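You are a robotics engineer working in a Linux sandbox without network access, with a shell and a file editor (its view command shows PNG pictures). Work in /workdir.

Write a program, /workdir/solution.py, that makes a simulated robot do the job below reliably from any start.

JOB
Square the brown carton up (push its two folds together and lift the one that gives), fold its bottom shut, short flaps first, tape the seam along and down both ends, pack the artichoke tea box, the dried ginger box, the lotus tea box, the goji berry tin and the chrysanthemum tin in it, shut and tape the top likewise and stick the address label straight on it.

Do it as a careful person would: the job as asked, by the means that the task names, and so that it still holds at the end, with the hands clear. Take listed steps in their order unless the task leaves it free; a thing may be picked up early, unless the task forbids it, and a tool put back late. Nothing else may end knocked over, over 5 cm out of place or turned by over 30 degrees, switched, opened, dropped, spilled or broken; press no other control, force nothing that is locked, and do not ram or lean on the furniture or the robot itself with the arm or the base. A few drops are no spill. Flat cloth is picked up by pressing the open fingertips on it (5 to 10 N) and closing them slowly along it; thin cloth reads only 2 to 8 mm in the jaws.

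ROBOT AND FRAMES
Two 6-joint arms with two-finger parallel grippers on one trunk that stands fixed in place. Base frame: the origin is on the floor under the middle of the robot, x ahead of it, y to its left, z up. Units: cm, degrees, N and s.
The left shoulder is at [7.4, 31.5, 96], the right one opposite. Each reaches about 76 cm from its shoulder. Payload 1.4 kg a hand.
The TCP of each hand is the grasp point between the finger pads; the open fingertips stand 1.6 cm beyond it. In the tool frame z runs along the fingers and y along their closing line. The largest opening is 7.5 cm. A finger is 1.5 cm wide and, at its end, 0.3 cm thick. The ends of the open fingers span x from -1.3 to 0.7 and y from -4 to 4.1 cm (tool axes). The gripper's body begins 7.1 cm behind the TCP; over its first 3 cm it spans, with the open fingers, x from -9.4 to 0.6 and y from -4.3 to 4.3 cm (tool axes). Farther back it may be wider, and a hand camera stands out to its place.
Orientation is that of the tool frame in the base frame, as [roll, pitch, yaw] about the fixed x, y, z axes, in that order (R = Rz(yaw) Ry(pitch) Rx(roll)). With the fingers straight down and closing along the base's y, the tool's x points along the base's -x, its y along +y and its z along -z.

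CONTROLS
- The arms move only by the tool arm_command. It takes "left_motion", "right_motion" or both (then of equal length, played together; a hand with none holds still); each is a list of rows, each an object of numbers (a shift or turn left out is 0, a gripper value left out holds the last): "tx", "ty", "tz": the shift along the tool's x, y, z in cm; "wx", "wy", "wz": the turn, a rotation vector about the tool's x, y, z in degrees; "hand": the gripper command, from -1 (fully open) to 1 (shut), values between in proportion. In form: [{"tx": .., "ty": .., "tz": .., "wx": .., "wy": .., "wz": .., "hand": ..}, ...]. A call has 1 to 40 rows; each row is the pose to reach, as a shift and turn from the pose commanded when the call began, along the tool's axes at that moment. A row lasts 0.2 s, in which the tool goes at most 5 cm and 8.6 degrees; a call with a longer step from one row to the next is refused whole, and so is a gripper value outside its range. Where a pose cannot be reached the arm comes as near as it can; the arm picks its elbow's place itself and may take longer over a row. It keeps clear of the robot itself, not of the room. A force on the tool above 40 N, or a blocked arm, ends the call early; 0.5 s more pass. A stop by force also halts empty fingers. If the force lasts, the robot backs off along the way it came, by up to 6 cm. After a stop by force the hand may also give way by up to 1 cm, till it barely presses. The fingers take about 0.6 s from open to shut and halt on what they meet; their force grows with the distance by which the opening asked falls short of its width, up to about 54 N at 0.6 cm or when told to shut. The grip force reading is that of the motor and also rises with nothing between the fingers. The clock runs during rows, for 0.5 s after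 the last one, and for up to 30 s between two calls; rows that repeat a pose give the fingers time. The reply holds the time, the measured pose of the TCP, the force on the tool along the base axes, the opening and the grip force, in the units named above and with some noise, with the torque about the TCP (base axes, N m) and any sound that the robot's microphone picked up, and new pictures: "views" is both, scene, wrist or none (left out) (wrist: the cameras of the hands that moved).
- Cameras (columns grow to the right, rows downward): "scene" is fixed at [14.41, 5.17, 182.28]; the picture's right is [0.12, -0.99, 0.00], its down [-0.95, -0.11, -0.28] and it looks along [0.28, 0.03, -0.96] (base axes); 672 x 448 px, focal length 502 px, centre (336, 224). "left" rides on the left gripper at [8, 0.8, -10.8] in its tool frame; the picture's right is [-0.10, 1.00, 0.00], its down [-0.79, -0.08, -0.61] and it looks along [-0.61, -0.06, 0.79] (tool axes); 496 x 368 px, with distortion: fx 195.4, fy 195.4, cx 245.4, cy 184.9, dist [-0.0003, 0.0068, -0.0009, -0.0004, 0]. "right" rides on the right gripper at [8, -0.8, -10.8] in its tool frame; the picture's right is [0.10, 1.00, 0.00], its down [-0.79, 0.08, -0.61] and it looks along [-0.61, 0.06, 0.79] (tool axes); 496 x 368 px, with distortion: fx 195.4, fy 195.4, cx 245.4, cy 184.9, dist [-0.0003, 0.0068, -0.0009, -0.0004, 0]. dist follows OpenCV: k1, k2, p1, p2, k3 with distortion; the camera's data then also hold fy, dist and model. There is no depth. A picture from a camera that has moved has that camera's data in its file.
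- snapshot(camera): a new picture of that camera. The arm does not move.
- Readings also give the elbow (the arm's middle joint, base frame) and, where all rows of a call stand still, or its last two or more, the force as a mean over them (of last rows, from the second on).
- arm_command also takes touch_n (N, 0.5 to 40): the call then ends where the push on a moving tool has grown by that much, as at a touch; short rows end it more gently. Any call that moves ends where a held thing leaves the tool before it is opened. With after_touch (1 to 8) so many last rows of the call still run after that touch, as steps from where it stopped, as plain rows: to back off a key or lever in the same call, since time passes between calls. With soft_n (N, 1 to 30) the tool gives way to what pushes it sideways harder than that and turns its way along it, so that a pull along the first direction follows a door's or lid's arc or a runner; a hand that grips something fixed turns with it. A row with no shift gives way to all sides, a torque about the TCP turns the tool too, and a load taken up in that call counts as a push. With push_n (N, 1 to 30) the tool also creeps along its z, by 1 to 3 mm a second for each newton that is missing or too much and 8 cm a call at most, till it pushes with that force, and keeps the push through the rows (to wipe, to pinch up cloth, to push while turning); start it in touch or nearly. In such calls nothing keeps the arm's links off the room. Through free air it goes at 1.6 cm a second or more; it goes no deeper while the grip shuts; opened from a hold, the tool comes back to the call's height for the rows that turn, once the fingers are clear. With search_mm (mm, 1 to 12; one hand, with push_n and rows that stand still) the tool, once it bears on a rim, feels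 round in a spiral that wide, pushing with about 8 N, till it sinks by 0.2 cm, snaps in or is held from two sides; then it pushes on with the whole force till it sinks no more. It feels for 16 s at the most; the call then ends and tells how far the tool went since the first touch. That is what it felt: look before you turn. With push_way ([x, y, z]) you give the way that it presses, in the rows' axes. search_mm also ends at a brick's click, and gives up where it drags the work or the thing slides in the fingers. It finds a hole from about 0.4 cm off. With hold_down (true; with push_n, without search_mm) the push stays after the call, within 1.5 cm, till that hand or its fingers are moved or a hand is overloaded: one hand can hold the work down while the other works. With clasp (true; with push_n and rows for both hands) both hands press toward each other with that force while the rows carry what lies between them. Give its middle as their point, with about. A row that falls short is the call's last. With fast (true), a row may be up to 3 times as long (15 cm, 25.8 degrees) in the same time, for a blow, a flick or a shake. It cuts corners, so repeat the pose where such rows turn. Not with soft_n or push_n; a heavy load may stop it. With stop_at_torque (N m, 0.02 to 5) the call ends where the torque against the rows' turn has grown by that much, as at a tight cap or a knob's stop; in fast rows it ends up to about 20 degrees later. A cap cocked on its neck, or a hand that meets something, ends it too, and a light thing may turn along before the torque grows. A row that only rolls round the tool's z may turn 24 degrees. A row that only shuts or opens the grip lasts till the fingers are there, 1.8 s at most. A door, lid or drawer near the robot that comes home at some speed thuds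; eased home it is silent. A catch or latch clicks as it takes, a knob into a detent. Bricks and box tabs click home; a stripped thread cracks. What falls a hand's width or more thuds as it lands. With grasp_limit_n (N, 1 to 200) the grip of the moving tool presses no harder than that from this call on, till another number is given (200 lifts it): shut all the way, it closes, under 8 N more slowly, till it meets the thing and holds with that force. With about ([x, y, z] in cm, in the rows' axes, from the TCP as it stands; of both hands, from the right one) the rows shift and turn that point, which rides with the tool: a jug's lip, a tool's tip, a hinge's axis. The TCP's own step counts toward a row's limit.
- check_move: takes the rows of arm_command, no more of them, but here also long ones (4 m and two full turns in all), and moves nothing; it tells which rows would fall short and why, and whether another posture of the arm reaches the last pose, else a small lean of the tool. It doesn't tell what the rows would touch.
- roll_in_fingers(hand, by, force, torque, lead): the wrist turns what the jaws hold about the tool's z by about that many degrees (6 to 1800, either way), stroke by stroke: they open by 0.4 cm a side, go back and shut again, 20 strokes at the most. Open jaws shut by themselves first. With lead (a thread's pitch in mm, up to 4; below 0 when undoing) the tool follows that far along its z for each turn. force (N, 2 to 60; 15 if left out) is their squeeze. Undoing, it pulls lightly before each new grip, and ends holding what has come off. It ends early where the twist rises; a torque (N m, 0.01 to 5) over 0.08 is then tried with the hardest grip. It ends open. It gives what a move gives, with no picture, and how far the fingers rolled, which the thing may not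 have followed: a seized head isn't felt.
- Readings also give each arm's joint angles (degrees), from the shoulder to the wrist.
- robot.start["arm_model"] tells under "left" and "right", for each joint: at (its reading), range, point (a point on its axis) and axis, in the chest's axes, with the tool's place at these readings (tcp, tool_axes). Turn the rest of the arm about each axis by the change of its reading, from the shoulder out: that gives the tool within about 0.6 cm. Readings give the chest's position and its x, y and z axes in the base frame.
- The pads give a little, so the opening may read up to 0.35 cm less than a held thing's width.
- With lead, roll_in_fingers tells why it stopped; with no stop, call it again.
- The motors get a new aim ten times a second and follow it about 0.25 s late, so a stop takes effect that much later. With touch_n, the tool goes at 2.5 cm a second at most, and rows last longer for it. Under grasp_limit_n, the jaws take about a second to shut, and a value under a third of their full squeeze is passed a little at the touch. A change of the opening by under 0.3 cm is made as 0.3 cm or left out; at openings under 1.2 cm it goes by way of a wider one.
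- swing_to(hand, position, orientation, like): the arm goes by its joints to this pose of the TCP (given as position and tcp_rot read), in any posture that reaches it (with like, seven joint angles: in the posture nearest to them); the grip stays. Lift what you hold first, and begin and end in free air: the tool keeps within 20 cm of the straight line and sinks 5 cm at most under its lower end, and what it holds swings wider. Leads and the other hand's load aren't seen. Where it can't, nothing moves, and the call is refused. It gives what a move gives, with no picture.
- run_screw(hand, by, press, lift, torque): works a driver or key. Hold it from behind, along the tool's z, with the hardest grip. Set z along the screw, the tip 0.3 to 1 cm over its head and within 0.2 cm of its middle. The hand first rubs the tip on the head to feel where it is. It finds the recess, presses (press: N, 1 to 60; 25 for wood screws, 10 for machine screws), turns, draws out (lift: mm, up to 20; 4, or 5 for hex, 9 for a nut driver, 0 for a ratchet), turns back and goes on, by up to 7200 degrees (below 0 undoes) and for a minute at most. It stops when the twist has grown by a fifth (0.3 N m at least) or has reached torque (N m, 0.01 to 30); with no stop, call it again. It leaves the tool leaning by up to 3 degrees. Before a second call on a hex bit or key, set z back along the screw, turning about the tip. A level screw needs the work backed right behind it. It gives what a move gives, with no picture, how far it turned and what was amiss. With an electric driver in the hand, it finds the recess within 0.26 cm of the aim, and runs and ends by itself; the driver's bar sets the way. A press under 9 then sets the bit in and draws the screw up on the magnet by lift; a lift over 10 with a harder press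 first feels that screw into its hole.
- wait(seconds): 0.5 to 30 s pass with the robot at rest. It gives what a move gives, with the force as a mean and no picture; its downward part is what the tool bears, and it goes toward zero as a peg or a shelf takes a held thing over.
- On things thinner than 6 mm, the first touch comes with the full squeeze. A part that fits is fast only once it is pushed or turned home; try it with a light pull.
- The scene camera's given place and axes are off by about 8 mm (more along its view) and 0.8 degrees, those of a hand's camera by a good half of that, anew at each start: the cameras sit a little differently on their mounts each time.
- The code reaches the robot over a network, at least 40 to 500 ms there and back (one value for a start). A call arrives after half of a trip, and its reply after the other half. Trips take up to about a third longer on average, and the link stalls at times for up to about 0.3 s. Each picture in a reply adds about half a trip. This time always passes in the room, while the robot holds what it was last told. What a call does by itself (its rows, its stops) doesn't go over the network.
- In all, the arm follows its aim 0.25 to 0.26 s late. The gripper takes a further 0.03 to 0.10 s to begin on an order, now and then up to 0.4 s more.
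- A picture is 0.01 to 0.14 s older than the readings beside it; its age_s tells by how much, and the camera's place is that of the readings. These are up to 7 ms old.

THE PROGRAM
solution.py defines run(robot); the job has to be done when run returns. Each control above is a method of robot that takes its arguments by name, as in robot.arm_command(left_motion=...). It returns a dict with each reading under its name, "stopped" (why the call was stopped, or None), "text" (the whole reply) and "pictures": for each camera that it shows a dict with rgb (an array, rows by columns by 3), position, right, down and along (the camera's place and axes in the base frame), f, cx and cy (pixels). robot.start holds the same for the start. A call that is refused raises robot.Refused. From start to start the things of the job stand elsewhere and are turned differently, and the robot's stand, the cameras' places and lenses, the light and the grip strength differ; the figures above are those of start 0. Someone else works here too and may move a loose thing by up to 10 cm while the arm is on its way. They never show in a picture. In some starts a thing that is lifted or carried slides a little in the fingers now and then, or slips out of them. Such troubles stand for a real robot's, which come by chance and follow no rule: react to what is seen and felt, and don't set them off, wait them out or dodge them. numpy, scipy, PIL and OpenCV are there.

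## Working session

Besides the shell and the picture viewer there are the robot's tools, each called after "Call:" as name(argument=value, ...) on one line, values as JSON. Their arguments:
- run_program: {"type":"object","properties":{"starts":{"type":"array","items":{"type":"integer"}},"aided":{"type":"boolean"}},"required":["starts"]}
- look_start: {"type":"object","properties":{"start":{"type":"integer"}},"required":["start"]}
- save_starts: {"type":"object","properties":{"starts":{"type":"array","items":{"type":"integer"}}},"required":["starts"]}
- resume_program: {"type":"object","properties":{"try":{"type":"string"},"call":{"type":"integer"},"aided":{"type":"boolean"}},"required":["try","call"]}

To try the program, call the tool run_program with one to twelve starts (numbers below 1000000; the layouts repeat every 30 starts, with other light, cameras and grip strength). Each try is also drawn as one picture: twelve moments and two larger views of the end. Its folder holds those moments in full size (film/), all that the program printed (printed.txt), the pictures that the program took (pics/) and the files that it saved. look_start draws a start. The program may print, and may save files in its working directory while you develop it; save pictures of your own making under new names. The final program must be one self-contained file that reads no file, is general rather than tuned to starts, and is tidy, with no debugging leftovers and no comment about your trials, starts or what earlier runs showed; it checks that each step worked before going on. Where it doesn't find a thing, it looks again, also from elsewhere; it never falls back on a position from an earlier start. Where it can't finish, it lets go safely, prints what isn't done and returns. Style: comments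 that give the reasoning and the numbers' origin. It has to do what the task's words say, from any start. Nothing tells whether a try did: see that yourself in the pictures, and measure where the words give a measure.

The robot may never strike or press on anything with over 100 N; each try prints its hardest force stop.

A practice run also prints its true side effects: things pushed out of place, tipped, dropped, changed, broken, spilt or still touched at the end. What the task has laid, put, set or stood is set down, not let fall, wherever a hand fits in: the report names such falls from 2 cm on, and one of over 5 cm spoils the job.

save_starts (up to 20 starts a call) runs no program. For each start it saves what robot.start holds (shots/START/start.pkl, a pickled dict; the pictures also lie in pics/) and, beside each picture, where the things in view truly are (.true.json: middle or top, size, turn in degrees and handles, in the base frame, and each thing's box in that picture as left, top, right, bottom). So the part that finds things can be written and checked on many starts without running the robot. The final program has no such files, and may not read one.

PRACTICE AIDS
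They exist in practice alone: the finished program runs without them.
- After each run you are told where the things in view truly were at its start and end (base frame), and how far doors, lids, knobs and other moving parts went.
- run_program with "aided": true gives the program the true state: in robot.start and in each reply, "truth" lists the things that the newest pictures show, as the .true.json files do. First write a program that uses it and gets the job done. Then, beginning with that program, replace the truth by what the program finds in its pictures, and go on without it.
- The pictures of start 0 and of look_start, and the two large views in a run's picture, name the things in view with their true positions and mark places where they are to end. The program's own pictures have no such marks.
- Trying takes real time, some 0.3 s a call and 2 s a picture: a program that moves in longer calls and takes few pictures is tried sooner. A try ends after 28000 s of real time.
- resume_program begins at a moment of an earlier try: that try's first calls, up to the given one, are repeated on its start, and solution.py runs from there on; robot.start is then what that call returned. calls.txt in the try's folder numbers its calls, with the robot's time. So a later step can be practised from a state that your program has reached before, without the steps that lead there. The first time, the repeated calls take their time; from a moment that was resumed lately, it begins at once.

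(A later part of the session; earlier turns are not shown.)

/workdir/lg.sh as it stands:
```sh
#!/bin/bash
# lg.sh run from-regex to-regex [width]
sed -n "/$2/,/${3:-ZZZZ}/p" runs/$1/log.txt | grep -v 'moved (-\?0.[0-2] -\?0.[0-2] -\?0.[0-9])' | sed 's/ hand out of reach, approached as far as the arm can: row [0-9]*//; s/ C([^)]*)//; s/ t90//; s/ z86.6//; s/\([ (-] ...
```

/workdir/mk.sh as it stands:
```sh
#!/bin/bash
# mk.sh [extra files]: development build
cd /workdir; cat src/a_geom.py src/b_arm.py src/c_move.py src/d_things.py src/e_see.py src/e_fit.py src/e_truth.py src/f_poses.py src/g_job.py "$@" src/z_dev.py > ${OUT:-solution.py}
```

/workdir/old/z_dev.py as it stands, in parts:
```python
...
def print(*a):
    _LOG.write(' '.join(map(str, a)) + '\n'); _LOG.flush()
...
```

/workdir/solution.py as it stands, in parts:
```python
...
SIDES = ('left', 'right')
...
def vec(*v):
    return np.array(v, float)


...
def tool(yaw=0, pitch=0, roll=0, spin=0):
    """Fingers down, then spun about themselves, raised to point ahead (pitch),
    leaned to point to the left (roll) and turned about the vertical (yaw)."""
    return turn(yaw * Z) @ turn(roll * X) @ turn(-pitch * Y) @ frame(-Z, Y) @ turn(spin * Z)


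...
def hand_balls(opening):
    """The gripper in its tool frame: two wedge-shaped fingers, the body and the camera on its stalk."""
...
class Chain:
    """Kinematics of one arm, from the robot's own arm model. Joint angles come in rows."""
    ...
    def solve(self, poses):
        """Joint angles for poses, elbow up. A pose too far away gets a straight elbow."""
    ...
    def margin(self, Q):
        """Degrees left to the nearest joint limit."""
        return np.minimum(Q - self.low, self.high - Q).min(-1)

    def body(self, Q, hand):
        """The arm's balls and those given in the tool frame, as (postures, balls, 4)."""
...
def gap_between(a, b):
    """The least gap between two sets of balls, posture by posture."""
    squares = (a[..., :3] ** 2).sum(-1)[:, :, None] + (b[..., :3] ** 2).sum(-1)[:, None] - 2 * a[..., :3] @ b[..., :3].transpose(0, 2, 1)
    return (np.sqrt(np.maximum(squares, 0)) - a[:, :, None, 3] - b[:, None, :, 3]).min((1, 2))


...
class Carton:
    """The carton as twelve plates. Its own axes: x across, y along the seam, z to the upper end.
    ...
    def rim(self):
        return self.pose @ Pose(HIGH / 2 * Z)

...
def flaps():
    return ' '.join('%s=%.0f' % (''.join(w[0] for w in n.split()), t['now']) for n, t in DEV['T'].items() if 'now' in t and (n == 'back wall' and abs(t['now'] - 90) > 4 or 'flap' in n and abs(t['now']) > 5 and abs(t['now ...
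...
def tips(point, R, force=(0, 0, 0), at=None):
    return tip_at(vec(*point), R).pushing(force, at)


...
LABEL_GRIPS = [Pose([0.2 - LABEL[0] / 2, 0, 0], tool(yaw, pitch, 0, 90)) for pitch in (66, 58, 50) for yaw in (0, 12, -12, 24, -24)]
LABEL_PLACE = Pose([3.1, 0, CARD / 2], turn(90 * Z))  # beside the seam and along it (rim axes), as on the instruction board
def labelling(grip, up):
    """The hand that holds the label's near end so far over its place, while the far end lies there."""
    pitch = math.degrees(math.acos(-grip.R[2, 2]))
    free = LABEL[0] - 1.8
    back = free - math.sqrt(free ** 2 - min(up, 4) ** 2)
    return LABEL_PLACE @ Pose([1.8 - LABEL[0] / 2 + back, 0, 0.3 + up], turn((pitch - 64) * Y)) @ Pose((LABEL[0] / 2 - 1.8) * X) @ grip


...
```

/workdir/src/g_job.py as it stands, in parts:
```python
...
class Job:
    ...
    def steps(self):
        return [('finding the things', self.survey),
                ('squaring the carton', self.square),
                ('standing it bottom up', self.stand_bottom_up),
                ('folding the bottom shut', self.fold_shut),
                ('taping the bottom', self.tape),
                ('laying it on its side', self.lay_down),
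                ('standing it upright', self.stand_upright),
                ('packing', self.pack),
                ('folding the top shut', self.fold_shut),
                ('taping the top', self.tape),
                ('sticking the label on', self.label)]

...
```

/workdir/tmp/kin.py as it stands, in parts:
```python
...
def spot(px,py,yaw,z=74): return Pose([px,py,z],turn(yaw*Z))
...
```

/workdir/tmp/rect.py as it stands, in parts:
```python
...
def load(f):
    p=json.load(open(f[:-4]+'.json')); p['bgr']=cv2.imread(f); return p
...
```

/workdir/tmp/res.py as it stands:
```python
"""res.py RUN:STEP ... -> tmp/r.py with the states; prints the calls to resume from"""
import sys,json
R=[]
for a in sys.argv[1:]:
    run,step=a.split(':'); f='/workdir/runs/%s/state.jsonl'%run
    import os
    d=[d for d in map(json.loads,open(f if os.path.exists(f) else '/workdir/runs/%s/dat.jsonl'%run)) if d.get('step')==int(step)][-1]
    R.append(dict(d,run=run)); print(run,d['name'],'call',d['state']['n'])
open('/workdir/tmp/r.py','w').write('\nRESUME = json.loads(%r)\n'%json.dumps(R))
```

```bash
cd /workdir && cat tmp/kin.py; cat > tmp/l1.py <<'E'
import sys,pickle,importlib.util,numpy as np,os
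os.makedirs('/workdir/tmp/fk/x',exist_ok=True); os.chdir('/workdir/tmp/fk/x')
sp=importlib.util.spec_from_file_location('sol','/workdir/solution.py'); S=importlib.util.module_from_spec(sp); sp.loader.exec_module(S)
globals().update({k:getattr(S,k) for k in dir(S) if not k.startswith('__')})
st=pickle.load(open('/workdir/shots/29/start.pkl','rb')); K={h:Chain(st,h) for h in SIDES}
def test(R,along,grip):
    o=[]
    for pl in (spot(42,3,-42),spot(40,0,-50),spot(44,4,-38)):
        c=Carton(pl,lying=False,shear=90); c.flaps['lower','near']=90; rim=c.rim
        L=rim@tips(LABEL_PLACE@vec(along,0,.3),R); Rr=rim@labelling(grip,0)
        ql,qr=K['left'].solve([L]),K['right'].solve([Rr])
        o.append((gap_between(K['left'].body(ql,hand_balls(0)),K['right'].body(qr,hand_balls(1.2)))[0],K['left'].margin(ql)[0],K['right'].margin(qr)[0]))
    return np.min(o,0)
for g in (0,3,4,10):
  res=[]
  for yaw in range(-75,31,15):
    for pitch in range(0,61,15):
      for roll in range(-45,1,15):
        t=test(tool(yaw,pitch,roll),3,LABEL_GRIPS[g]); res.append((min(t[0],t[1]/2),yaw,pitch,roll,t.round(1)))
  print(g,test(tool(0,30,-12),3,LABEL_GRIPS[g]).round(1)); [print('  ',r[1:]) for r in sorted(res,key=lambda r:-r[0])[:5]]
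E
./mk.sh /dev/null && python3 tmp/l1.py
```

```text
import pickle,numpy as np,itertools,json,glob,sys
exec(open('/workdir/src/a_geom.py').read()); exec(open('/workdir/src/b_arm.py').read())
np.set_printoptions(suppress=True,precision=1,linewidth=170)
_s=pickle.load(open('/workdir/shots/29/start.pkl','rb')); CH={h:Chain(_s,h) for h in SIDES}
def loadpic(f):
    p=json.load(open(f[:-4]+'.json')); p['bgr']=cv2.imread(f); return p
def proj(p,P):
    P=np.asarray(P,float)-p['position']; d=P@np.array(p['along'])
    return np.stack([P@np.array(p['right'])/d*p['f']+p['cx'],P@np.array(p['down'])/d*p['f']+p['cy']],-1),d
def spot(px,py,yaw,z=74): return Pose([px,py,z],turn(yaw*Z))
def room(dx=0,dy=0,gun=True,goods=True):
    o=dict(feeder=([58,-32.5,77.75],[15,15,7.5]),label=([52,-32,81.5],[8,10,.6]),table=([60,0,72],[60,100,4]),cooler=([80,68,80],[45,34,90]),toy=([80,33,80],[18,20,14]))
    if goods: o.update(goods=([57.8,26.7,76.4],[19.8,17.4,4.8]))
    if gun: o.update(roll=([40.4,25.3,76.9],[10.4,10.4,5.8]),nose=([35.3,17,76.9],[4.4,6.8,5.8]),handle=([37.5,38,76.9],[2.4,13,3]))
    o={k:Block(Pose(vec(*c)+[dx,dy,0]),e) for k,(c,e) in o.items()}
    R=turn(17*Y); o['board']=Block(Pose(vec(68+dx,-6.7+dy,74)+R@vec(1,0,16),R),(2,43,32)); o['plate']=Block(Pose([4.5,0,87]),(24,84,5)); o['mast']=Block(Pose([0,0,120]),(8,8,70))
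    return o
HAND=Pose([-18.5,3.1,-1],frame([sin(10),0,-cos(10)],-Y))
GUN=np.vstack([beads((0,0,-1.6),(0,0,1.6),1.25,2),beads((-3,1,-1.2),(-3,1,1.2),1.7,2),beads((-17,3.1,0),(-28.5,3.1,0),1.6,5),[[-10.4+2.4*cos(a),6+2.4*sin(a),0,3] for a in range(0,360,60)]])
def held(HAND): return np.c_[HAND.inv()@GUN[:,:3],GUN[:,3]]
def gun_pose(S,P,lean,HAND=HAND):
    uu=-Z*cos(lean)-Y*sin(lean); return S@Pose(P,np.column_stack([uu,np.cross(-X,uu),-X]))@HAND
def ev(h,poses,obst,w=0,extra=None,skip=0):
    Q=CH[h].solve(poses); hb=hand_balls(w); hb=hb[hb[:,2]<1.6-skip]
    if extra is not None: hb=np.vstack([hb,extra])
    B=CH[h].body(Q,hb); m=CH[h].margin(Q); j=np.unravel_index(np.minimum(Q-CH[h].low,CH[h].high-Q).argmin(),Q.shape)
    g=min([(round(o.gap(B[:,4:]).min(),1),k) for k,o in obst.items()]+[(99,'')])
    if g[1]: g=(g[0],g[1]+'%d'%np.argmin([obst[g[1]].gap(B[:,i:i+1]).min() if i>3 else 99 for i in range(B.shape[1])]))
    return m.min(),'j%d@%d'%(j[1]+1,j[0]),g,B,Q
WORK={(0,0):(42,0),(-10,0):(40,0),(-10,10):(40,8),(-5,-5):(40.5,-4),(5,0):(46.5,0),(0,10):(42,8)}
def flap(S,out,a,length):
    """out: unit vector outward; a: angle inward"""
    half=7.67 if abs(out[0]) else 11.17; H=out*half-(0 if abs(out[0]) else .35)*Z; e=-out*sin(a)+Z*cos(a)
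    return Block(S@Pose(H+3.75*e,frame(e,np.cross(Z,out))),(.35,length,7.5))
def tube(S,h=17.6): return Block(S@Pose(-h/2*Z),(15.7,22.7,h))
def layouts(psi):
    for (dx,dy),(cx,cy) in WORK.items():
        for rim in (91.6,84.4): yield (dx,dy,rim),spot(cx,cy,psi,rim),room(dx,dy,True,rim>90)
def worst(rs): return min(r[0] for r in rs),min(rs,key=lambda r:r[0])[1],min(r[2] for r in rs)
0 [ 5.8 57.4 19.8]
   (-30, 60, -45, array([ 6.2, 19.7, 19.8]))
   (30, 0, -45, array([ 6.2, 21.6, 19.8]))
   (-15, 60, -45, array([ 6.2, 27.8, 19.8]))
   (30, 15, -45, array([ 6.2, 45.9, 19.8]))
   (-15, 45, -45, array([ 6.2, 29.6, 19.8]))
3 [ 5.8 57.4 33. ]
   (30, 0, -45, array([ 6.2, 21.6, 33. ]))
   (-30, 60, -45, array([ 6.2, 19.7, 33. ]))
   (-15, 60, -45, array([ 6.1, 27.8, 33. ]))
   (30, 15, -45, array([ 6.1, 45.9, 33. ]))
   (15, 15, -45, array([ 6.1, 34. , 33. ]))
4 [ 6.1 57.4 16.9]
   (-30, 60, -45, array([ 6.5, 19.7, 16.9]))
   (-15, 60, -45, array([ 6.5, 27.8, 16.9]))
   (30, 0, -45, array([ 6.5, 21.6, 16.9]))
   (30, 15, -45, array([ 6.4, 45.9, 16.9]))
   (-15, 45, -45, array([ 6.4, 29.6, 16.9]))
10 [ 5.8 57.4 20. ]
   (-30, 60, -45, array([ 6.2, 19.7, 20. ]))
   (30, 0, -45, array([ 6.2, 21.6, 20. ]))
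   (-15, 60, -45, array([ 6.2, 27.8, 20. ]))
   (30, 15, -45, array([ 6.2, 45.9, 20. ]))
   (-15, 45, -45, array([ 6.1, 29.6, 20. ]))
```

```bash
cd /workdir && python3 tmp/res.py 026_start0:5 026_start21:5 && echo "ATTEMPTS=3; LIMIT=1000" >> tmp/r.py && ./mk.sh tmp/r.py && python3 -c "import ast;ast.parse(open('solution.py').read())" && ls -la solution.py
```

```text
026_start0 lay call 130
026_start21 lay call 150
-rw-r--r-- 1 agent agent 220467 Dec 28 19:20 solution.py
```

Call:
resume_program(try="026_start21", call=150, aided=true)

```text
start 21: the program ran to its end; ended at 352 s after 87 calls; force stops 0; side effects: hp box is still touched; picture: runs/028_start21/film.png
truly, at the start (base frame, cm): brown carton middle [36.4, 4.1, 74.2], turned -84.0 degrees; artichoke tea box middle [55.0, 36.5, 76.8], turned -90.0 degrees; brown carton inside top [32.0, 3.7, 81.8], turned -84.0 degrees; dried ginger box middle [47.6, 36.5, 76.8], turned -90.0 degrees; lotus tea box middle [40.2, 36.5, 76.8], turned -90.0 degrees; goji berry tin middle [52.8, 25.7, 76.8], turned -90.0 degrees; chrysanthemum tin middle [42.8, 25.7, 76.8], turned -90.0 degrees; address label middle [44.5, -27.7, 81.5], turned -93.0 degrees; brown carton front bottom flap middle [27.6, 3.2, 74.2], turned to 0.0 degrees (shut 90.0, open 0.0); brown carton left bottom flap middle [27.6, 6.8, 74.8], turned to 0.0 degrees (shut 90.0, open 0.0); brown carton back bottom flap middle [29.1, -11.7, 75.1], turned to 0.0 degrees (shut 90.0, open 0.0); brown carton left wall middle [36.1, 7.6, 74.8], turned to 2.0 degrees (shut 90.0, open 0.0); brown carton back wall middle [37.9, -10.8, 75.1], turned to 178.0 degrees (shut 90.0, open 0.0); brown carton left top flap middle [44.5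, 8.4, 74.8], turned to 0.0 degrees (shut 90.0, open 0.0); brown carton front top flap middle [45.3, 5.0, 74.2], turned to 0.0 degrees (shut 90.0, open 0.0); brown carton back top flap middle [46.7, -9.9, 75.1], turned to 0.0 degrees (shut 90.0, open 0.0)
truly, at the end (base frame, cm): brown carton middle [44.4, 0.0, 88.4], turned -132.0 degrees; artichoke tea box middle [55.0, 36.5, 76.8], turned -90.0 degrees; brown carton inside top [50.4, -5.5, 91.9], turned -132.0 degrees; dried ginger box middle [47.6, 36.5, 76.8], turned -90.0 degrees; lotus tea box middle [40.2, 36.5, 76.8], turned -90.0 degrees; goji berry tin middle [52.8, 25.7, 76.8], turned -90.0 degrees; chrysanthemum tin middle [42.8, 25.7, 76.8], turned -90.0 degrees; address label middle [44.5, -27.7, 81.5], turned -93.0 degrees; brown carton right wall middle [42.5, -13.4, 87.5], turned to 90.0 degrees (shut 90.0, open 0.0); brown carton front bottom flap middle [47.6, -3.0, 92.9], turned to 90.1 degrees (shut 90.0, open 0.0); brown carton left bottom flap middle [55.4, -0.1, 92.1], turned to 89.8 degrees (shut 90.0, open 0.0); brown carton front top flap middle [43.6, 0.7, 79.6], turned to -0.2 degrees (shut 90.0, open 0.0); label feeder middle [47.1, -27.8, 77.7], turned -93.0 degrees; brown carton right bottom flap middle [45.5, -10.9, 92.1], turned to 89.8 degrees (shut 90.0, open 0.0); brown carton right top flap middle [41.7, -12.7, 79.0], turned to 0.1 degrees (shut 90.0, open 0.0); brown carton back wall middle [55.7, -10.3, 86.5], turned to 90.0 degrees (shut 90.0, open 0.0)
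truly, parts that move: brown carton front bottom flap turns from 90 (shut) to 0 (open) degrees: 0 at the start, 0 to 90.3 on the way, 90.1 at the end; brown carton left bottom flap turns from 90 (shut) to 0 (open) degrees: 0 at the start, 0 to 122.7 on the way, 89.8 at the end; brown carton back bottom flap turns from 90 (shut) to 0 (open) degrees: 0 at the start, -22.9 to 90.3 on the way, 90.1 at the end; brown carton left wall turns from 90 (shut) to 0 (open) degrees: 2 at the start, 2 to 135 on the way, 90 at the end; brown carton back wall turns from 90 (shut) to 0 (open) degrees: 178 at the start, 45 to 178 on the way, 90 at the end; brown carton left top flap turns from 90 (shut) to 0 (open) degrees: 0 at the start, 0 to 2.6 on the way, 2 at the end; brown carton front top flap turns from 90 (shut) to 0 (open) degrees: 0 at the start, -0.9 to 2.3 on the way, -0.2 at the end; brown carton back top flap turns from 90 (shut) to 0 (open) degrees: 0 at the start, -2.3 to 1.5 on the way, -0.1 at the end
```

Call:
run_program(starts=[0,2,7,17,18,24], aided=true)

```text
start 0: the program ran to its end; ended at 469 s after 295 calls; force stops 0; side effects: none; picture: runs/029_start0/film.png
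truly, at the start (base frame, cm): brown carton middle [44.8, 3.5, 74.2], turned -79.0 degrees; artichoke tea box middle [65.2, 36.1, 76.8], turned -91.0 degrees; brown carton inside top [40.4, 2.6, 81.8], turned -79.0 degrees; dried ginger box middle [57.9, 36.2, 76.8], turned -91.0 degrees; lotus tea box middle [50.5, 36.3, 76.8], turned -91.0 degrees; goji berry tin middle [62.9, 25.4, 76.8], turned -91.0 degrees; chrysanthemum tin middle [52.9, 25.5, 76.8], turned -91.0 degrees; address label middle [55.8, -31.3, 81.5], turned -77.0 degrees; brown carton right bottom flap middle [40.1, -16.4, 74.4], turned to -0.0 degrees (shut 90.0, open 0.0); brown carton back bottom flap middle [39.0, -13.0, 75.1], turned to 0.0 degrees (shut 90.0, open 0.0); label feeder middle [58.3, -30.7, 77.7], turned -77.0 degrees; red tape gun middle [39.3, 34.0, 76.9], turned -90.0 degrees; brown carton back wall middle [47.7, -11.2, 75.1], turned to 178.0 degrees (shut 90.0, open 0.0)
truly, at the end (base frame, cm): brown carton middle [47.0, 0.2, 86.6], turned -94.0 degrees; artichoke tea box middle [65.2, 36.1, 76.8], turned -91.0 degrees; brown carton inside top [54.6, -0.4, 91.1], turned -94.0 degrees; dried ginger box middle [57.9, 36.2, 76.8], turned -91.0 degrees; lotus tea box middle [50.5, 36.3, 76.8], turned -91.0 degrees; goji berry tin middle [62.9, 25.4, 76.8], turned -91.0 degrees; chrysanthemum tin middle [52.9, 25.5, 76.8], turned -91.0 degrees; address label middle [55.8, -31.3, 81.5], turned -77.0 degrees; brown carton front bottom flap middle [50.8, -0.1, 91.7], turned to 90.1 degrees (shut 90.0, open 0.0); brown carton right bottom flap middle [54.2, -8.1, 91.3], turned to 89.8 degrees (shut 90.0, open 0.0); brown carton left bottom flap middle [55.0, 6.6, 91.3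], turned to 89.8 degrees (shut 90.0, open 0.0); brown carton back bottom flap middle [58.4, -1.3, 91.7], turned to 90.1 degrees (shut 90.0, open 0.0); brown carton front top flap middle [46.9, 0.2, 77.8], turned to -0.6 degrees (shut 90.0, open 0.0); brown carton right wall middle [53.7, -11.9, 86.6], turned to 87.4 degrees (shut 90.0, open 0.0); brown carton left wall middle [55.5, 10.4, 86.6], turned to 87.4 degrees (shut 90.0, open 0.0); brown carton back wall middle [62.2, -1.6, 86.6], turned to 92.6 degrees (shut 90.0, open 0.0)
truly, parts that move: brown carton right bottom flap turns from 90 (shut) to 0 (open) degrees: -0 at the start, -0 to 133.8 on the way, 89.8 at the end; brown carton back bottom flap turns from 90 (shut) to 0 (open) degrees: 0 at the start, -23.3 to 90.3 on the way, 90.1 at the end; brown carton back wall turns from 90 (shut) to 0 (open) degrees: 178 at the start, 45 to 178 on the way, 92.6 at the end; brown carton left bottom flap turns from 90 (shut) to 0 (open) degrees: 0 at the start, -0.6 to 127.4 on the way, 89.8 at the end; brown carton left wall turns from 90 (shut) to 0 (open) degrees: 2 at the start, 2 to 113.8 on the way, 87.4 at the end; brown carton right wall turns from 90 (shut) to 0 (open) degrees: 2 at the start, 2 to 135 on the way, 87.4 at the end; brown carton left top flap turns from 90 (shut) to 0 (open) degrees: 0 at the start, 0 to 1.9 on the way, 0.7 at the end; brown carton back top flap turns from 90 (shut) to 0 (open) degrees: 0 at the start, 0 to 3.2 on the way, 0.4 at the end

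start 2: the program ran to its end; ended at 367 s after 203 calls; force stops 0; side effects: hp gun is still touched; picture: runs/029_start2/film.png
truly, at the start (base frame, cm): brown carton middle [41.8, 1.0, 74.2], turned -90.0 degrees; artichoke tea box middle [49.6, 37.0, 76.8], turned -5.0 degrees; brown carton inside top [37.3, 1.0, 81.8], turned -90.0 degrees; dried ginger box middle [49.0, 29.6, 76.8], turned -5.0 degrees; lotus tea box middle [48.4, 22.2, 76.8], turned -5.0 degrees; goji berry tin middle [60.2, 33.9, 76.8], turned -5.0 degrees; chrysanthemum tin middle [59.4, 23.9, 76.8], turned -5.0 degrees; address label middle [52.7, -31.5, 81.5], turned -90.0 degrees; brown carton back bottom flap middle [32.9, -14.0, 75.1], turned to 0.0 degrees (shut 90.0, open 0.0); brown carton front bottom flap middle [32.9, 1.0, 74.2], turned to 0.0 degrees (shut 90.0, open 0.0); brown carton back wall middle [41.8, -14.0, 75.1], turned to 178.0 degrees (shut 90.0, open 0.0); brown carton left bottom flap middle [33.3, 4.5, 74.8], turned to 0.0 degrees (shut 90.0, open 0.0); brown carton left wall middle [41.8, 4.5, 74.8], turned to 2.0 degrees (shut 90.0, open 0.0); brown carton back top flap middle [50.7, -14.0, 75.1], turned to 0.0 degrees (shut 90.0, open 0.0); brown carton front top flap middle [50.7, 1.0, 74.2], turned to 0.0 degrees (shut 90.0, open 0.0); brown carton left top flap middle [50.3, 4.5, 74.8], turned to 0.0 degrees (shut 90.0, open 0.0)
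truly, at the end (base frame, cm): brown carton middle [39.6, 7.5, 86.6], turned -128.0 degrees; artichoke tea box middle [49.6, 37.0, 76.8], turned -5.0 degrees; dried ginger box middle [49.0, 29.6, 76.8], turned -5.0 degrees; lotus tea box middle [48.4, 22.2, 76.8], turned -5.0 degrees; goji berry tin middle [60.2, 33.9, 76.8], turned -5.0 degrees; chrysanthemum tin middle [59.4, 23.9, 76.8], turned -5.0 degrees; address label middle [52.7, -31.5, 81.5], turned -90.0 degrees; red tape gun middle [47.8, 4.6, 115.1], turned -125.0 degrees; brown carton right bottom flap middle [41.2, -3.3, 91.4], turned to 88.7 degrees (shut 90.0, open 0.0); brown carton back bottom flap middle [49.1, -0.4, 94.0], turned to 53.0 degrees (shut 90.0, open 0.0); brown carton right wall middle [38.7, -6.2, 86.6], turned to 87.9 degrees (shut 90.0, open 0.0); brown carton back wall middle [51.5, -2.2, 86.6], turned to 92.1 degrees (shut 90.0, open 0.0); brown carton front bottom flap middle [42.1, 5.7, 94.0], turned to 53.0 degrees (shut 90.0, open 0.0); brown carton left bottom flap middle [50.0, 8.6, 91.4], turned to 88.6 degrees (shut 90.0, open 0.0); brown carton right top flap middle [38.7, -6.2, 78.2], turned to 0.0 degrees (shut 90.0, open 0.0); brown carton back top flap middle [51.5, -2.2, 77.8], turned to 0.2 degrees (shut 90.0, open 0.0)
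truly, parts that move: brown carton back bottom flap turns from 90 (shut) to 0 (open) degrees: 0 at the start, -21.9 to 90.2 on the way, 53 at the end; brown carton front bottom flap turns from 90 (shut) to 0 (open) degrees: 0 at the start, -0.7 to 90.3 on the way, 53 at the end; brown carton back wall turns from 90 (shut) to 0 (open) degrees: 178 at the start, 45 to 178 on the way, 92.1 at the end; brown carton left bottom flap turns from 90 (shut) to 0 (open) degrees: 0 at the start, 0 to 126.1 on the way, 88.6 at the end; brown carton left wall turns from 90 (shut) to 0 (open) degrees: 2 at the start, 2 to 135 on the way, 87.8 at the end; brown carton back top flap turns from 90 (shut) to 0 (open) degrees: 0 at the start, -0.1 to 3.1 on the way, 0.2 at the end; brown carton front top flap turns from 90 (shut) to 0 (open) degrees: 0 at the start, 0 to 4.4 on the way, 1.6 at the end; brown carton left top flap turns from 90 (shut) to 0 (open) degrees: 0 at the start, 0 to 2.3 on the way, 1.2 at the end

start 7: the program ran to its end; ended at 414 s after 244 calls; force stops 0; side effects: hp box back bottom is still touched; hp gun is still touched; picture: runs/029_start7/film.png
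truly, at the start (base frame, cm): brown carton middle [31.1, 0.5, 74.2], turned -84.0 degrees; artichoke tea box middle [55.0, 31.5, 76.8], turned -90.0 degrees; brown carton inside top [26.6, 0.0, 81.8], turned -84.0 degrees; dried ginger box middle [47.6, 31.5, 76.8], turned -90.0 degrees; lotus tea box middle [40.2, 31.5, 76.8], turned -90.0 degrees; goji berry tin middle [52.8, 20.7, 76.8], turned -90.0 degrees; chrysanthemum tin middle [42.8, 20.7, 76.8], turned -90.0 degrees; address label middle [41.8, -35.3, 81.5], turned -66.0 degrees; brown carton front bottom flap middle [22.2, -0.5, 74.2], turned to 0.0 degrees (shut 90.0, open 0.0); brown carton left wall middle [30.7, 4.0, 74.8], turned to 2.0 degrees (shut 90.0, open 0.0); brown carton left bottom flap middle [22.3, 3.1, 74.8], turned to 0.0 degrees (shut 90.0, open 0.0); brown carton back wall middle [32.6, -14.4, 75.1], turned to 178.0 degrees (shut 90.0, open 0.0); brown carton back bottom flap middle [23.8, -15.4, 75.1], turned to 0.0 degrees (shut 90.0, open 0.0); brown carton front top flap middle [39.9, 1.4, 74.2], turned to 0.0 degrees (shut 90.0, open 0.0); brown carton left top flap middle [39.2, 4.9, 74.8], turned to 0.0 degrees (shut 90.0, open 0.0); brown carton back top flap middle [41.5, -13.5, 75.1], turned to 0.0 degrees (shut 90.0, open 0.0)
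truly, at the end (base frame, cm): brown carton middle [38.1, 7.0, 86.6], turned -123.0 degrees; artichoke tea box middle [55.0, 31.5, 76.8], turned -90.0 degrees; brown carton inside top [44.5, 2.8, 91.1], turned -123.0 degrees; dried ginger box middle [47.6, 31.5, 76.8], turned -90.0 degrees; lotus tea box middle [40.2, 31.5, 76.8], turned -90.0 degrees; goji berry tin middle [52.8, 20.7, 76.8], turned -90.0 degrees; chrysanthemum tin middle [42.9, 20.8, 76.8], turned -90.0 degrees; address label middle [41.8, -35.3, 81.5], turned -66.0 degrees; red tape gun middle [33.0, -14.9, 109.2], turned 42.0 degrees; brown carton right bottom flap middle [40.3, -3.7, 91.3], turned to 89.9 degrees (shut 90.0, open 0.0); brown carton back bottom flap middle [47.3, 0.1, 91.7], turned to 90.2 degrees (shut 90.0, open 0.0); brown carton right wall middle [38.1, -6.8, 86.6], turned to 87.4 degrees (shut 90.0, open 0.0); brown carton back wall middle [50.5, -2.0, 86.6], turned to 92.6 degrees (shut 90.0, open 0.0); brown carton front bottom flap middle [41.2, 4.9, 91.7], turned to 90.2 degrees (shut 90.0, open 0.0); brown carton right top flap middle [38.1, -6.8, 78.2], turned to -0.0 degrees (shut 90.0, open 0.0); brown carton back top flap middle [50.5, -2.0, 77.8], turned to -0.1 degrees (shut 90.0, open 0.0)
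truly, parts that move: brown carton front bottom flap turns from 90 (shut) to 0 (open) degrees: 0 at the start, 0 to 90.3 on the way, 90.2 at the end; brown carton left wall turns from 90 (shut) to 0 (open) degrees: 2 at the start, 2 to 111 on the way, 87.4 at the end; brown carton left bottom flap turns from 90 (shut) to 0 (open) degrees: 0 at the start, 0 to 128.4 on the way, 89.9 at the end; brown carton back wall turns from 90 (shut) to 0 (open) degrees: 178 at the start, 45 to 178 on the way, 92.6 at the end; brown carton back bottom flap turns from 90 (shut) to 0 (open) degrees: 0 at the start, -20.4 to 90.3 on the way, 90.2 at the end; brown carton front top flap turns from 90 (shut) to 0 (open) degrees: 0 at the start, 0 to 4.2 on the way, 1.5 at the end; brown carton left top flap turns from 90 (shut) to 0 (open) degrees: 0 at the start, 0 to 5 on the way, 1.5 at the end; brown carton back top flap turns from 90 (shut) to 0 (open) degrees: 0 at the start, -0.1 to 2.1 on the way, -0.1 at the end

start 17: the program ran to its end; ended at 306 s after 184 calls; force stops 0; side effects: none; picture: runs/029_start17/film.png
truly, at the start (base frame, cm): brown carton middle [41.7, -3.0, 74.2], turned -88.0 degrees; artichoke tea box middle [60.0, 26.5, 76.8], turned -90.0 degrees; brown carton inside top [37.3, -3.2, 81.8], turned -88.0 degrees; dried ginger box middle [52.6, 26.5, 76.8], turned -90.0 degrees; lotus tea box middle [45.2, 26.5, 76.8], turned -90.0 degrees; goji berry tin middle [57.8, 15.7, 76.8], turned -90.0 degrees; chrysanthemum tin middle [47.8, 15.7, 76.8], turned -90.0 degrees; address label middle [45.3, -36.8, 81.5], turned -85.0 degrees; label feeder middle [47.9, -36.6, 77.7], turned -85.0 degrees; brown carton right bottom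 flap middle [34.0, -21.9, 74.4], turned to -0.0 degrees (shut 90.0, open 0.0); brown carton back bottom flap middle [33.5, -18.4, 75.1], turned to 0.0 degrees (shut 90.0, open 0.0); brown carton right wall middle [42.5, -21.6, 74.4], turned to 2.0 degrees (shut 90.0, open 0.0); water cooler cool paddle middle [59.3, 54.5, 80.1], turned to -0.0 degrees (shut 0.0, open 22.0); water cooler cold paddle middle [59.3, 65.5, 80.1], turned to -0.0 degrees (shut 0.0, open 22.0); brown carton back wall middle [42.3, -18.0, 75.1], turned to 178.0 degrees (shut 90.0, open 0.0); red tape gun middle [34.3, 25.3, 76.9], turned -90.0 degrees
truly, at the end (base frame, cm): brown carton middle [36.2, 7.4, 86.8], turned -122.0 degrees; artichoke tea box middle [60.0, 26.5, 76.8], turned -90.0 degrees; brown carton inside top [42.7, 3.3, 91.3], turned -122.0 degrees; dried ginger box middle [52.6, 26.5, 76.8], turned -90.0 degrees; lotus tea box middle [45.2, 26.5, 76.8], turned -90.0 degrees; goji berry tin middle [57.8, 15.7, 76.8], turned -90.0 degrees; chrysanthemum tin middle [47.9, 16.5, 76.8], turned -91.0 degrees; address label middle [45.3, -36.8, 81.5], turned -85.0 degrees; brown carton front bottom flap middle [38.6, 5.7, 94.4], turned to 49.9 degrees (shut 90.0, open 0.0); brown carton left bottom flap middle [46.3, 9.3, 91.8], turned to 88.6 degrees (shut 90.0, open 0.0); brown carton back bottom flap middle [46.3, 0.3, 94.2], turned to 53.1 degrees (shut 90.0, open 0.0); brown carton right bottom flap middle [38.8, -3.3, 91.5], turned to 88.7 degrees (shut 90.0, open 0.0); brown carton left wall middle [48.5, 12.6, 87.1], turned to 87.6 degrees (shut 90.0, open 0.0); brown carton right wall middle [36.7, -6.4, 86.6], turned to 87.6 degrees (shut 90.0, open 0.0); brown carton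 back wall middle [49.0, -1.2, 86.8], turned to 92.4 degrees (shut 90.0, open 0.0); brown carton front top flap middle [36.4, 7.5, 78.0], turned to 1.5 degrees (shut 90.0, open 0.0)
truly, parts that move: brown carton right bottom flap turns from 90 (shut) to 0 (open) degrees: -0 at the start, -0 to 131.5 on the way, 88.7 at the end; brown carton back bottom flap turns from 90 (shut) to 0 (open) degrees: 0 at the start, -19 to 90.3 on the way, 53.1 at the end; brown carton right wall turns from 90 (shut) to 0 (open) degrees: 2 at the start, 2 to 135 on the way, 87.6 at the end; water cooler cool paddle turns from 0 (shut) to 22 (open) degrees: -0 at the start, -0 to -0 on the way, -0 at the end; water cooler cold paddle turns from 0 (shut) to 22 (open) degrees: -0 at the start, -0 to -0 on the way, -0 at the end; brown carton back wall turns from 90 (shut) to 0 (open) degrees: 178 at the start, 45 to 178 on the way, 92.4 at the end; brown carton back top flap turns from 90 (shut) to 0 (open) degrees: 0 at the start, 0 to 2.6 on the way, 0.3 at the end; brown carton left wall turns from 90 (shut) to 0 (open) degrees: 2 at the start, 2 to 127.7 on the way, 87.6 at the end

start 18: the program ran to its end; ended at 529 s after 303 calls; force stops 0; side effects: none; picture: runs/029_start18/film.png
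truly, at the start (base frame, cm): brown carton middle [48.4, -0.9, 74.2], turned -85.0 degrees; artichoke tea box middle [70.0, 31.5, 76.8], turned -90.0 degrees; brown carton inside top [44.0, -1.3, 81.8], turned -85.0 degrees; dried ginger box middle [62.6, 31.5, 76.8], turned -90.0 degrees; lotus tea box middle [55.2, 31.5, 76.8], turned -90.0 degrees; goji berry tin middle [67.8, 20.7, 76.8], turned -90.0 degrees; chrysanthemum tin middle [57.8, 20.7, 76.8], turned -90.0 degrees; address label middle [56.6, -35.2, 81.5], turned -116.0 degrees; brown carton right bottom flap middle [41.6, -20.1, 74.4], turned to -0.0 degrees (shut 90.0, open 0.0); brown carton back bottom flap middle [40.9, -16.6, 75.1], turned to 0.0 degrees (shut 90.0, open 0.0); label feeder middle [58.9, -36.3, 77.7], turned -116.0 degrees; red tape gun middle [44.3, 29.0, 76.9], turned -90.0 degrees; brown carton back wall middle [49.8, -15.9, 75.1], turned to 178.0 degrees (shut 90.0, open 0.0); water cooler cool paddle middle [69.4, 59.5, 80.1], turned to -0.0 degrees (shut 0.0, open 22.0)
truly, at the end (base frame, cm): brown carton middle [41.6, 7.1, 86.6], turned -130.0 degrees; artichoke tea box middle [70.0, 31.5, 76.8], turned -90.0 degrees; brown carton inside top [47.5, 2.2, 91.1], turned -130.0 degrees; dried ginger box middle [62.6, 31.5, 76.8], turned -90.0 degrees; lotus tea box middle [55.2, 31.5, 76.8], turned -90.0 degrees; goji berry tin middle [67.8, 20.7, 76.8], turned -90.0 degrees; chrysanthemum tin middle [57.8, 20.7, 76.8], turned -90.0 degrees; address label middle [56.6, -35.2, 81.5], turned -116.0 degrees; brown carton right wall middle [40.0, -6.5, 86.6], turned to 88.1 degrees (shut 90.0, open 0.0); brown carton right bottom flap middle [42.6, -3.7, 91.3], turned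 to 89.9 degrees (shut 90.0, open 0.0); brown carton right top flap middle [40.0, -6.5, 78.2], turned to 0.0 degrees (shut 90.0, open 0.0); brown carton back bottom flap middle [50.1, -0.7, 91.7], turned to 90.2 degrees (shut 90.0, open 0.0); brown carton left wall middle [54.6, 10.5, 86.6], turned to 88.1 degrees (shut 90.0, open 0.0); brown carton left bottom flap middle [52.0, 7.7, 91.3], turned to 89.9 degrees (shut 90.0, open 0.0); brown carton back wall middle [53.0, -3.2, 86.6], turned to 91.9 degrees (shut 90.0, open 0.0); brown carton front bottom flap middle [44.5, 4.7, 91.7], turned to 90.2 degrees (shut 90.0, open 0.0)
truly, parts that move: brown carton right bottom flap turns from 90 (shut) to 0 (open) degrees: -0 at the start, -1.1 to 134.4 on the way, 89.9 at the end; brown carton back bottom flap turns from 90 (shut) to 0 (open) degrees: 0 at the start, -21.6 to 90.3 on the way, 90.2 at the end; brown carton back wall turns from 90 (shut) to 0 (open) degrees: 178 at the start, 45 to 178 on the way, 91.9 at the end; water cooler cool paddle turns from 0 (shut) to 22 (open) degrees: -0 at the start, -0 to -0 on the way, -0 at the end; brown carton left wall turns from 90 (shut) to 0 (open) degrees: 2 at the start, 2 to 97.2 on the way, 88.1 at the end; brown carton back top flap turns from 90 (shut) to 0 (open) degrees: 0 at the start, -0.1 to 4.3 on the way, 0.3 at the end; brown carton left top flap turns from 90 (shut) to 0 (open) degrees: 0 at the start, 0 to 1.5 on the way, 1.2 at the end; brown carton left bottom flap turns from 90 (shut) to 0 (open) degrees: 0 at the start, 0 to 125.4 on the way, 89.9 at the end

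start 24: the program ran to its end; ended at 509 s after 265 calls; force stops 0; side effects: none; picture: runs/029_start24/film.png
truly, at the start (base frame, cm): artichoke tea box middle [64.9, 40.9, 76.8], turned -90.0 degrees; brown carton inside top [36.6, 0.9, 81.8], turned -94.0 degrees; dried ginger box middle [57.5, 40.9, 76.8], turned -90.0 degrees; lotus tea box middle [50.1, 40.9, 76.8], turned -90.0 degrees; goji berry tin middle [62.7, 30.1, 76.8], turned -90.0 degrees; chrysanthemum tin middle [52.7, 30.1, 76.8], turned -90.0 degrees; address label middle [54.9, -32.1, 81.5], turned -94.0 degrees; brown carton right bottom flap middle [31.3, -17.3, 74.4], turned to -0.0 degrees (shut 90.0, open 0.0); brown carton right wall middle [39.8, -17.8, 74.4], turned to 2.0 degrees (shut 90.0, open 0.0); brown carton back bottom flap middle [31.2, -13.7, 75.1], turned to 0.0 degrees (shut 90.0, open 0.0); brown carton back wall middle [40.0, -14.3, 75.1], turned to 178.0 degrees (shut 90.0, open 0.0); label feeder middle [57.5, -32.2, 77.7], turned -94.0 degrees; brown carton back top flap middle [48.9, -14.9, 75.1], turned to 0.0 degrees (shut 90.0, open 0.0); red tape gun middle [39.3, 29.0, 76.9], turned -90.0 degrees; water cooler cool paddle middle [64.4, 59.5, 80.1], turned to -0.0 degrees (shut 0.0, open 22.0); water cooler cold paddle middle [64.4, 70.5, 80.1], turned to -0.0 degrees (shut 0.0, open 22.0)
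truly, at the end (base frame, cm): brown carton middle [40.3, 8.2, 86.6], turned -128.0 degrees; brown carton inside top [46.3, 3.5, 91.1], turned -128.0 degrees; dried ginger box middle [57.5, 40.9, 76.8], turned -90.0 degrees; lotus tea box middle [50.1, 40.9, 76.8], turned -90.0 degrees; goji berry tin middle [62.7, 30.1, 76.8], turned -90.0 degrees; chrysanthemum tin middle [52.7, 30.1, 76.8], turned -90.0 degrees; address label middle [54.9, -32.1, 81.5], turned -94.0 degrees; brown carton right wall middle [39.4, -5.4, 86.6], turned to 89.4 degrees (shut 90.0, open 0.0); brown carton left wall middle [53.2, 12.2, 86.6], turned to 89.4 degrees (shut 90.0, open 0.0); brown carton right bottom flap middle [41.8, -2.4, 91.3], turned to 89.9 degrees (shut 90.0, open 0.0); brown carton left bottom flap middle [50.8, 9.3, 91.3], turned to 89.9 degrees (shut 90.0, open 0.0); brown carton left top flap middle [53.1, 12.2, 78.2], turned to 1.2 degrees (shut 90.0, open 0.0); brown carton right top flap middle [39.4, -5.4, 78.2], turned to 0.0 degrees (shut 90.0, open 0.0); brown carton back bottom flap middle [49.3, 1.0, 91.7], turned to 90.2 degrees (shut 90.0, open 0.0); brown carton back wall middle [52.3, -1.4, 86.6], turned to 90.6 degrees (shut 90.0, open 0.0); brown carton front bottom flap middle [43.3, 5.9, 91.7], turned to 90.2 degrees (shut 90.0, open 0.0)
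truly, parts that move: brown carton right bottom flap turns from 90 (shut) to 0 (open) degrees: -0 at the start, -0 to 132.4 on the way, 89.9 at the end; brown carton right wall turns from 90 (shut) to 0 (open) degrees: 2 at the start, 2 to 135 on the way, 89.4 at the end; brown carton back bottom flap turns from 90 (shut) to 0 (open) degrees: 0 at the start, -21.5 to 90.3 on the way, 90.2 at the end; brown carton back wall turns from 90 (shut) to 0 (open) degrees: 178 at the start, 45 to 178 on the way, 90.6 at the end; brown carton back top flap turns from 90 (shut) to 0 (open) degrees: 0 at the start, 0 to 3 on the way, 0.2 at the end; water cooler cool paddle turns from 0 (shut) to 22 (open) degrees: -0 at the start, -0 to -0 on the way, -0 at the end; water cooler cold paddle turns from 0 (shut) to 22 (open) degrees: -0 at the start, -0 to -0 on the way, -0 at the end; brown carton left bottom flap turns from 90 (shut) to 0 (open) degrees: 0 at the start, 0 to 125.5 on the way, 89.9 at the end
```

```bash
cd /workdir; for s in 0 2 7 17 18 24; do echo "--- $s"; grep -E "^==|TROUBLE|GAVE|Error|error" runs/029_start$s/log.txt | sed 's/: call//; s/, clock//; s/, cpu//' | cut -c1-90 | tr '\n' ';' | sed 's/== //g; s/TROUBLE/!/g; s/finding the things//; s/squaring the carton//; s/standing it bottom up//; s/folding the bottom shut//; s/taping the bottom//; s/laying it on its side//'; echo; done; ./lg.sh 028_start21 resumed | cut -c1-150 | head -50
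```

```text
--- 0
0  1 1 0.0;1  6 10 5.2;2  49 72 13.2;3  64 95 16.0;4  126 182 24.1;! the tape does not cover the seam and both ends;5  226 371 40.9;! the carton is not as expected;6 standing it upright 259 414 51.4;! the flap is not between the fingers;! the flap is not between the fingers;! the flap is not between the fingers;GAVE UP the flap is not between the fingers clock 468;
--- 2
0  1 1 0.0;1  6 13 6.2;2  39 73 11.6;3  54 99 14.3;4  116 199 22.7;! an arm cannot get where it has to go;! an arm cannot get where it has to go;! an arm cannot get where it has to go;GAVE UP an arm cannot get where it has to go clock 366;
--- 7
0  1 1 0.0;1  6 13 6.0;2  49 86 13.6;3  64 114 16.8;4  126 218 25.3;! an arm was held up;! an arm was held up;! an arm was held up;GAVE UP an arm was held up clock 413;
--- 17
0  1 1 0.0;1  6 12 5.9;2  50 82 14.3;3  66 109 17.1;4  129 208 26.5;! the tape does not hold the flaps;! the carton is not as expected;! the carton is not as expected;GAVE UP the carton is not as expected clock 303;
--- 18
0  1 2 0.0;1  6 11 5.7;2  39 72 11.9;3  54 98 14.6;4  116 196 22.5;! an arm was held up;! the tape does not cover the seam and both ends;! the tape does not cover the seam and both ends;GAVE UP the tape does not cover the seam and both ends clock 525;
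--- 24
0  1 1 0.0;1  6 12 6.4;2  39 72 11.9;3  54 97 14.8;4  116 195 23.1;! the tape does not cover the seam and both ends;! the tape does not cover the seam and both ends;! the tape does not cover the seam and both ends;GAVE UP the tape does not cover the seam and both ends clock 505;
resumed 026_start21 clock 230.2, was 230.2
== 5 laying it on its side: call 151, clock 231, cpu .0
place (46.9 .0 -11.0) ease 1.2
155  see carton q0.68/429  (42.9 5.6 -40.6) sh90 f[90,90,90,90] D(-.3 -.1 .6) 
156 clasp |l(.4 1.0 -.2) |r(-.4 .7 .7) D(.2 .7 -3.4) 
158 lay1 |l(.3 .9 -.6) |r(-.6 1.0 .4) D(.4 .3 -5.4) 
160 lay2 |l(.1 .6 -.6) |r(-.3 .5 .1) D(2.1 -1.1 9.6) t101 
162 lay3 |l(.1 -3.3 1.1) |r(-1.6 4.3 1.9) D(1.2 -.1 3.6) 
164 lay4 |l(.2 -3.3 1.6) |r(-1.5 4.5 2.2) D(1.2 -.1 3.6) 
166 lay5 |l(.1 -3.7 1.4) |r(-1.7 4.2 1.9) D(2.7 -.3 5.6) t92 
168 lay6 |l(.2 -3.7 1.7) |r(-2.4 4.1 3.2) D(5.6 1.3 1.6) 
170 lay7 |l(-1.1 -5.2 1.6) |r(-3.5 3.1 5.1) D(6.5 1.5 3.6) 
174  see carton q0.67/405 2/3 (49.1 1.1 -35.3) sh90 f[89,85,86,88] D(-.3 -.1 .3) 
TROUBLE the carton has not tipped over
182  see carton q0.69/300  (49.1 1.0 -35.3) sh91 f[92,80,86,87] D(-.4 0 .3) 
place (45.0 -6.2 -20.1) ease 2.3
186  see carton q0.65/411  (49.1 1.0 -35.3) sh90 f[93,80,87,82] D(-.3 .0 .3) 
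187 clasp |l(.5 1.0 -.1) |r(-.5 .9 1.3) D(-.5 1.2 -1.7) 
189 lay1 |l(.3 1.1 -.7) |r(-.4 1.4 1.0) D(-.2 1.2 -2.7) 
191 lay2 |l(.0 .5 -.9) |r(.0 .8 .3) D(-.7 -3.1 5.3) t101 
193 lay3 |l(-.7 -3.2 1.0) |r(-.2 4.6 2.0) D(-1.8 -4.8 -.7) 
195 lay4 |l(-.6 -3.3 1.6) |r(-.1 4.6 2.4) D(-1.8 -4.8 -.7) 
197 lay5 |l(-.5 -3.7 1.4) |r(-.2 4.4 2.0) D(-1.7 -4.9 -.7) 
199 lay6 |l(-.5 -3.9 1.6) |r(-.9 4.7 2.5) D(1.2 -4.3 -5.7) 
201 lay7 |l(-1.6 -4.6 1.7) |r(-2.0 4.5 4.4) D(2.7 -3.8 -5.7) 
205  see carton q0.51/346 2/5 (49.6 -2.8 -50.3) sh91 f[94,80,85,80] D(-.7 -.1 .3) t94 
TROUBLE the carton has not tipped over
213  see carton q0.67/275  (48.8 -1.9 -50.2) sh90 f[95,78,83,79] D(-.2 .0 .2) 
place (48.7 -8.6 -6.5) ease .9
217  see carton q0.69/397  (48.8 -1.8 -50.4) sh91 f[94,80,90,79] D(-.2 0 .4) 
218 clasp |l(.2 .8 -.2) |r(-.5 1.0 1.2) D(-.5 1.0 -.6) 
220 lay1 |l(.0 .6 -.9) |r(-.5 1.1 .6) D(.1 .3 -4.6) 
222 lay2 |l(.1 .4 -.9) |r(-.3 .7 .2) D(1.7 -2.4 15.4) t100 
224 lay3 |l(1.5 -3.2 2.2) |r(-2.6 3.2 1.3) D(2.2 -2.2 10.4) 
226 lay4 |l(1.4 -3.1 2.4) |r(-2.7 3.2 1.6) D(2.2 -2.2 10.4) 
228 lay5 |l(1.4 -3.6 2.1) |r(-3.0 3.1 1.1) D(2.2 -2.2 10.4) 
230 lay6 |l(1.2 -4.4 2.4) |r(-3.4 2.3 1.8) D(3.1 -1.8 11.4) t91 
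232 lay7 |l(.7 -5.8 3.1) |r(-3.6 .9 4.0) D(4.3 -1.7 12.4) t96 
236  see carton q0.46/276 3/5 (44.0 .6 -43.1) sh91 f[94,80,88,78] D(8.3 .0 1.1) t97 
TROUBLE the carton has not tipped over
GAVE UP the carton has not tipped over clock 344
```

```bash
cd /workdir && ./lg.sh 029_start0 "== 3" "== 5" 175 | sed 's/ lbf=[0-9]*//; s/ rbf=[0-9]*//' | grep -v "short\|pinched" | head -90
```

```text
== 3 folding the bottom shut: call 64, clock 95, cpu 16.0
68  see carton q0.72/269  (44.3 2.2 -41.3) sh91 f[-2,0,-4,2] D(-.4 0 .3) bbf=-5
71 rolled right |l(-.1 .1 .1) w0.27 D(-.3 .2 .3) bbf=-5
78  see carton q0.72/347  (44.7 2.2 -39.6) sh89 f[-1,0,-5,17] D(-.3 .1 .6) bbf=-5
81 rolled left |l(-.1 -.1 .2) w0.25 D(-.1 .0 1.6) bbf=-5
88  see carton q0.72/375  (44.9 2.0 -38.7) sh88 f[-2,17,-5,16] D(-.3 -.1 -.3) bbf=-5
97  see carton q0.73/305  (44.9 2.1 -38.2) sh88 f[-1,65,-6,68] D(-.2 .0 .2) bbf=-5
101 rolled near |l(-.1 -.1 .9) |r(.1 .1 .1) w0.27 D(-.2 .5 .2) bbf=-5 fbf=38
104 rolled near |l(.1 -.1 -.4) |r(.8 .5 .0) w0.27 D(.6 .7 -1.8) bbf=-5 fbf=58
107 unrolled |l(.1 -.1 -.3) |r(.3 .2 .4) w3.21 D(.8 .5 -.8) bbf=-5 fbf=59
108 near90 |l(.1 -.1 -.3) |r(-.1 .1 .0) w3.21 D(.7 .6 -.8) bbf=-5 6.5
114  see carton q0.80/322  (45.8 1.9 -39.3) sh88 f[88,90,-6,90] D(-.2 .1 .3) bbf=-5
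117 rolled far |l(-.2 -.5 .4) |r(-.3 .2 -.1) w0.27 D(-.5 .1 .3) bbf=60
120 unrolled |l(-.2 -.5 .4) |r(-.3 -.1 -.2) w3.22 D(-.7 .1 .3) bbf=68
121 far90 |l(-.2 -.5 .4) |r(.4 0 .2) w3.21 D(-.6 .1 .3)  6.5
125  see carton q0.82/256  (45.8 2.2 -40.4) sh88 f[90,90,90,90] D(-.4 0 1.4) 
== 4 taping the bottom: call 126, clock 182, cpu 24.1
129  see tape g q0.94/166  (34.5 19.9 76.9 -90.8) D(-.4 .2 .0 -.2)
136  see carton q0.81/163  (45.8 2.2 -40.4) sh88 f[90,90,90,90] D(-.4 -.1 1.4) 
139  see tape g q0.87/136  slid(.1 0 .2 -1.0 .5 .9)
   >> 140  heard: rip
140 tack |l(0 .0 .3) |r(.2 .3 .3) w3.21 D(-.3 -.1 1.3)  (.2 2.3 2.1)
   >> 141  heard: rip, rip
   >> 142  heard: snap
146  see carton q0.80/229  (45.6 2.0 -39.3) sh88 f[90,90,90,90] D(-.3 .1 .3) 
151  see carton q0.77/182  (45.6 2.0 -39.4) sh88 f[90,90,90,90] D(-.3 .1 .4) 
154  see tape g q0.86/100  slid(.1 0 .2 -1.3 .8 .7)
157 before |l(.1 .1 1.0) |r(.1 .2 .2) D(-.3 .2 .5)  (.4 -14.5 -3.1)
   >> 158  heard: rip
158 wall |l(.1 .1 .3) |r(.1 .2 .2) D(-.2 .2 .5)  (.3 -12.4 -3.7)
   >> 159  heard: rip, rip
160 tape |l(.1 -.2 .8) |r(.1 .2 .2) D(-.2 .2 .5)  (.4 -10.4 2.2)
   >> 161  heard: rip, rip, rip
162 tape |l(0 .6 -.2) |r(.1 .2 .2) D(-.2 .2 .5)  (0 3.3 2.0)
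   >> 164  heard: rip, rip, rip
166 tape |l(.1 -.8 .5) |r(.1 .1 .2) D(-.2 .2 .5)  (-.1 12.3 -4.2)
   >> 167  heard: snap
place view ease 6.7
place view ease 4.6
177  see carton q0.67/390  (45.5 2.0 -39.0) sh88 f[90,90,90,90] D(-.2 .2 0) 
tape 9999999999999999999999 843832 487859
TROUBLE the tape does not cover the seam and both ends
185  see carton q0.67/276  (45.5 2.0 -38.8) sh88 f[90,90,90,90] D(-.2 .2 -.2) 
place view ease 4.4
place view ease 4.1
189  see carton q0.75/352  (45.6 2.0 -39.1) sh88 f[88,90,90,90] D(-.2 .2 .1) 
tape 9999999999999999999999 972972 999999
192  see tape g q0.94/176  (35.1 19.9 76.9 -88.4) D(-.4 .2 .0 -.6)
199  see carton q0.73/177  (45.6 1.9 -39.7) sh88 f[89,90,90,90] D(-.3 .3 .7) 
202  see tape g q0.83/98  slid(.1 0 .0 -.9 1.0 .4)
205 before |l(.1 -.1 .7) |r(0 .1 .2) D(-.3 .3 .6)  (.4 -14.6 -3.3)
   >> 206  heard: rip
206 wall |l(.0 .1 .2) |r(0 .1 .2) D(-.3 .3 .6)  (.1 -12.4 -3.8)
   >> 207  heard: rip
208 tape |l(.0 -.2 .2) |r(0 .1 .2) D(-.3 .3 .6)  (.1 -10.3 1.6)
   >> 209  heard: rip, rip, rip, rip
210 tape |l(-.2 .6 -.1) |r(0 .1 .2) D(-.3 .3 .6)  (-.2 3.2 1.5)
   >> 212  heard: rip, rip, rip
   >> 213  heard: rip
214 tape |l(.2 -.7 .4) |r(.2 .3 .2) D(-.3 .2 .6)  (0 12.4 -4.9)
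   >> 215  heard: snap
place view ease 3.6
place view ease 4.1
225  see carton q0.73/360  (45.7 2.2 -38.7) sh88 f[89,90,90,90] D(-.2 -.2 -.3) 
tape 9999999999999999999999 999999 999999
== 5 laying it on its side: call 226, clock 371, cpu 40.9
```

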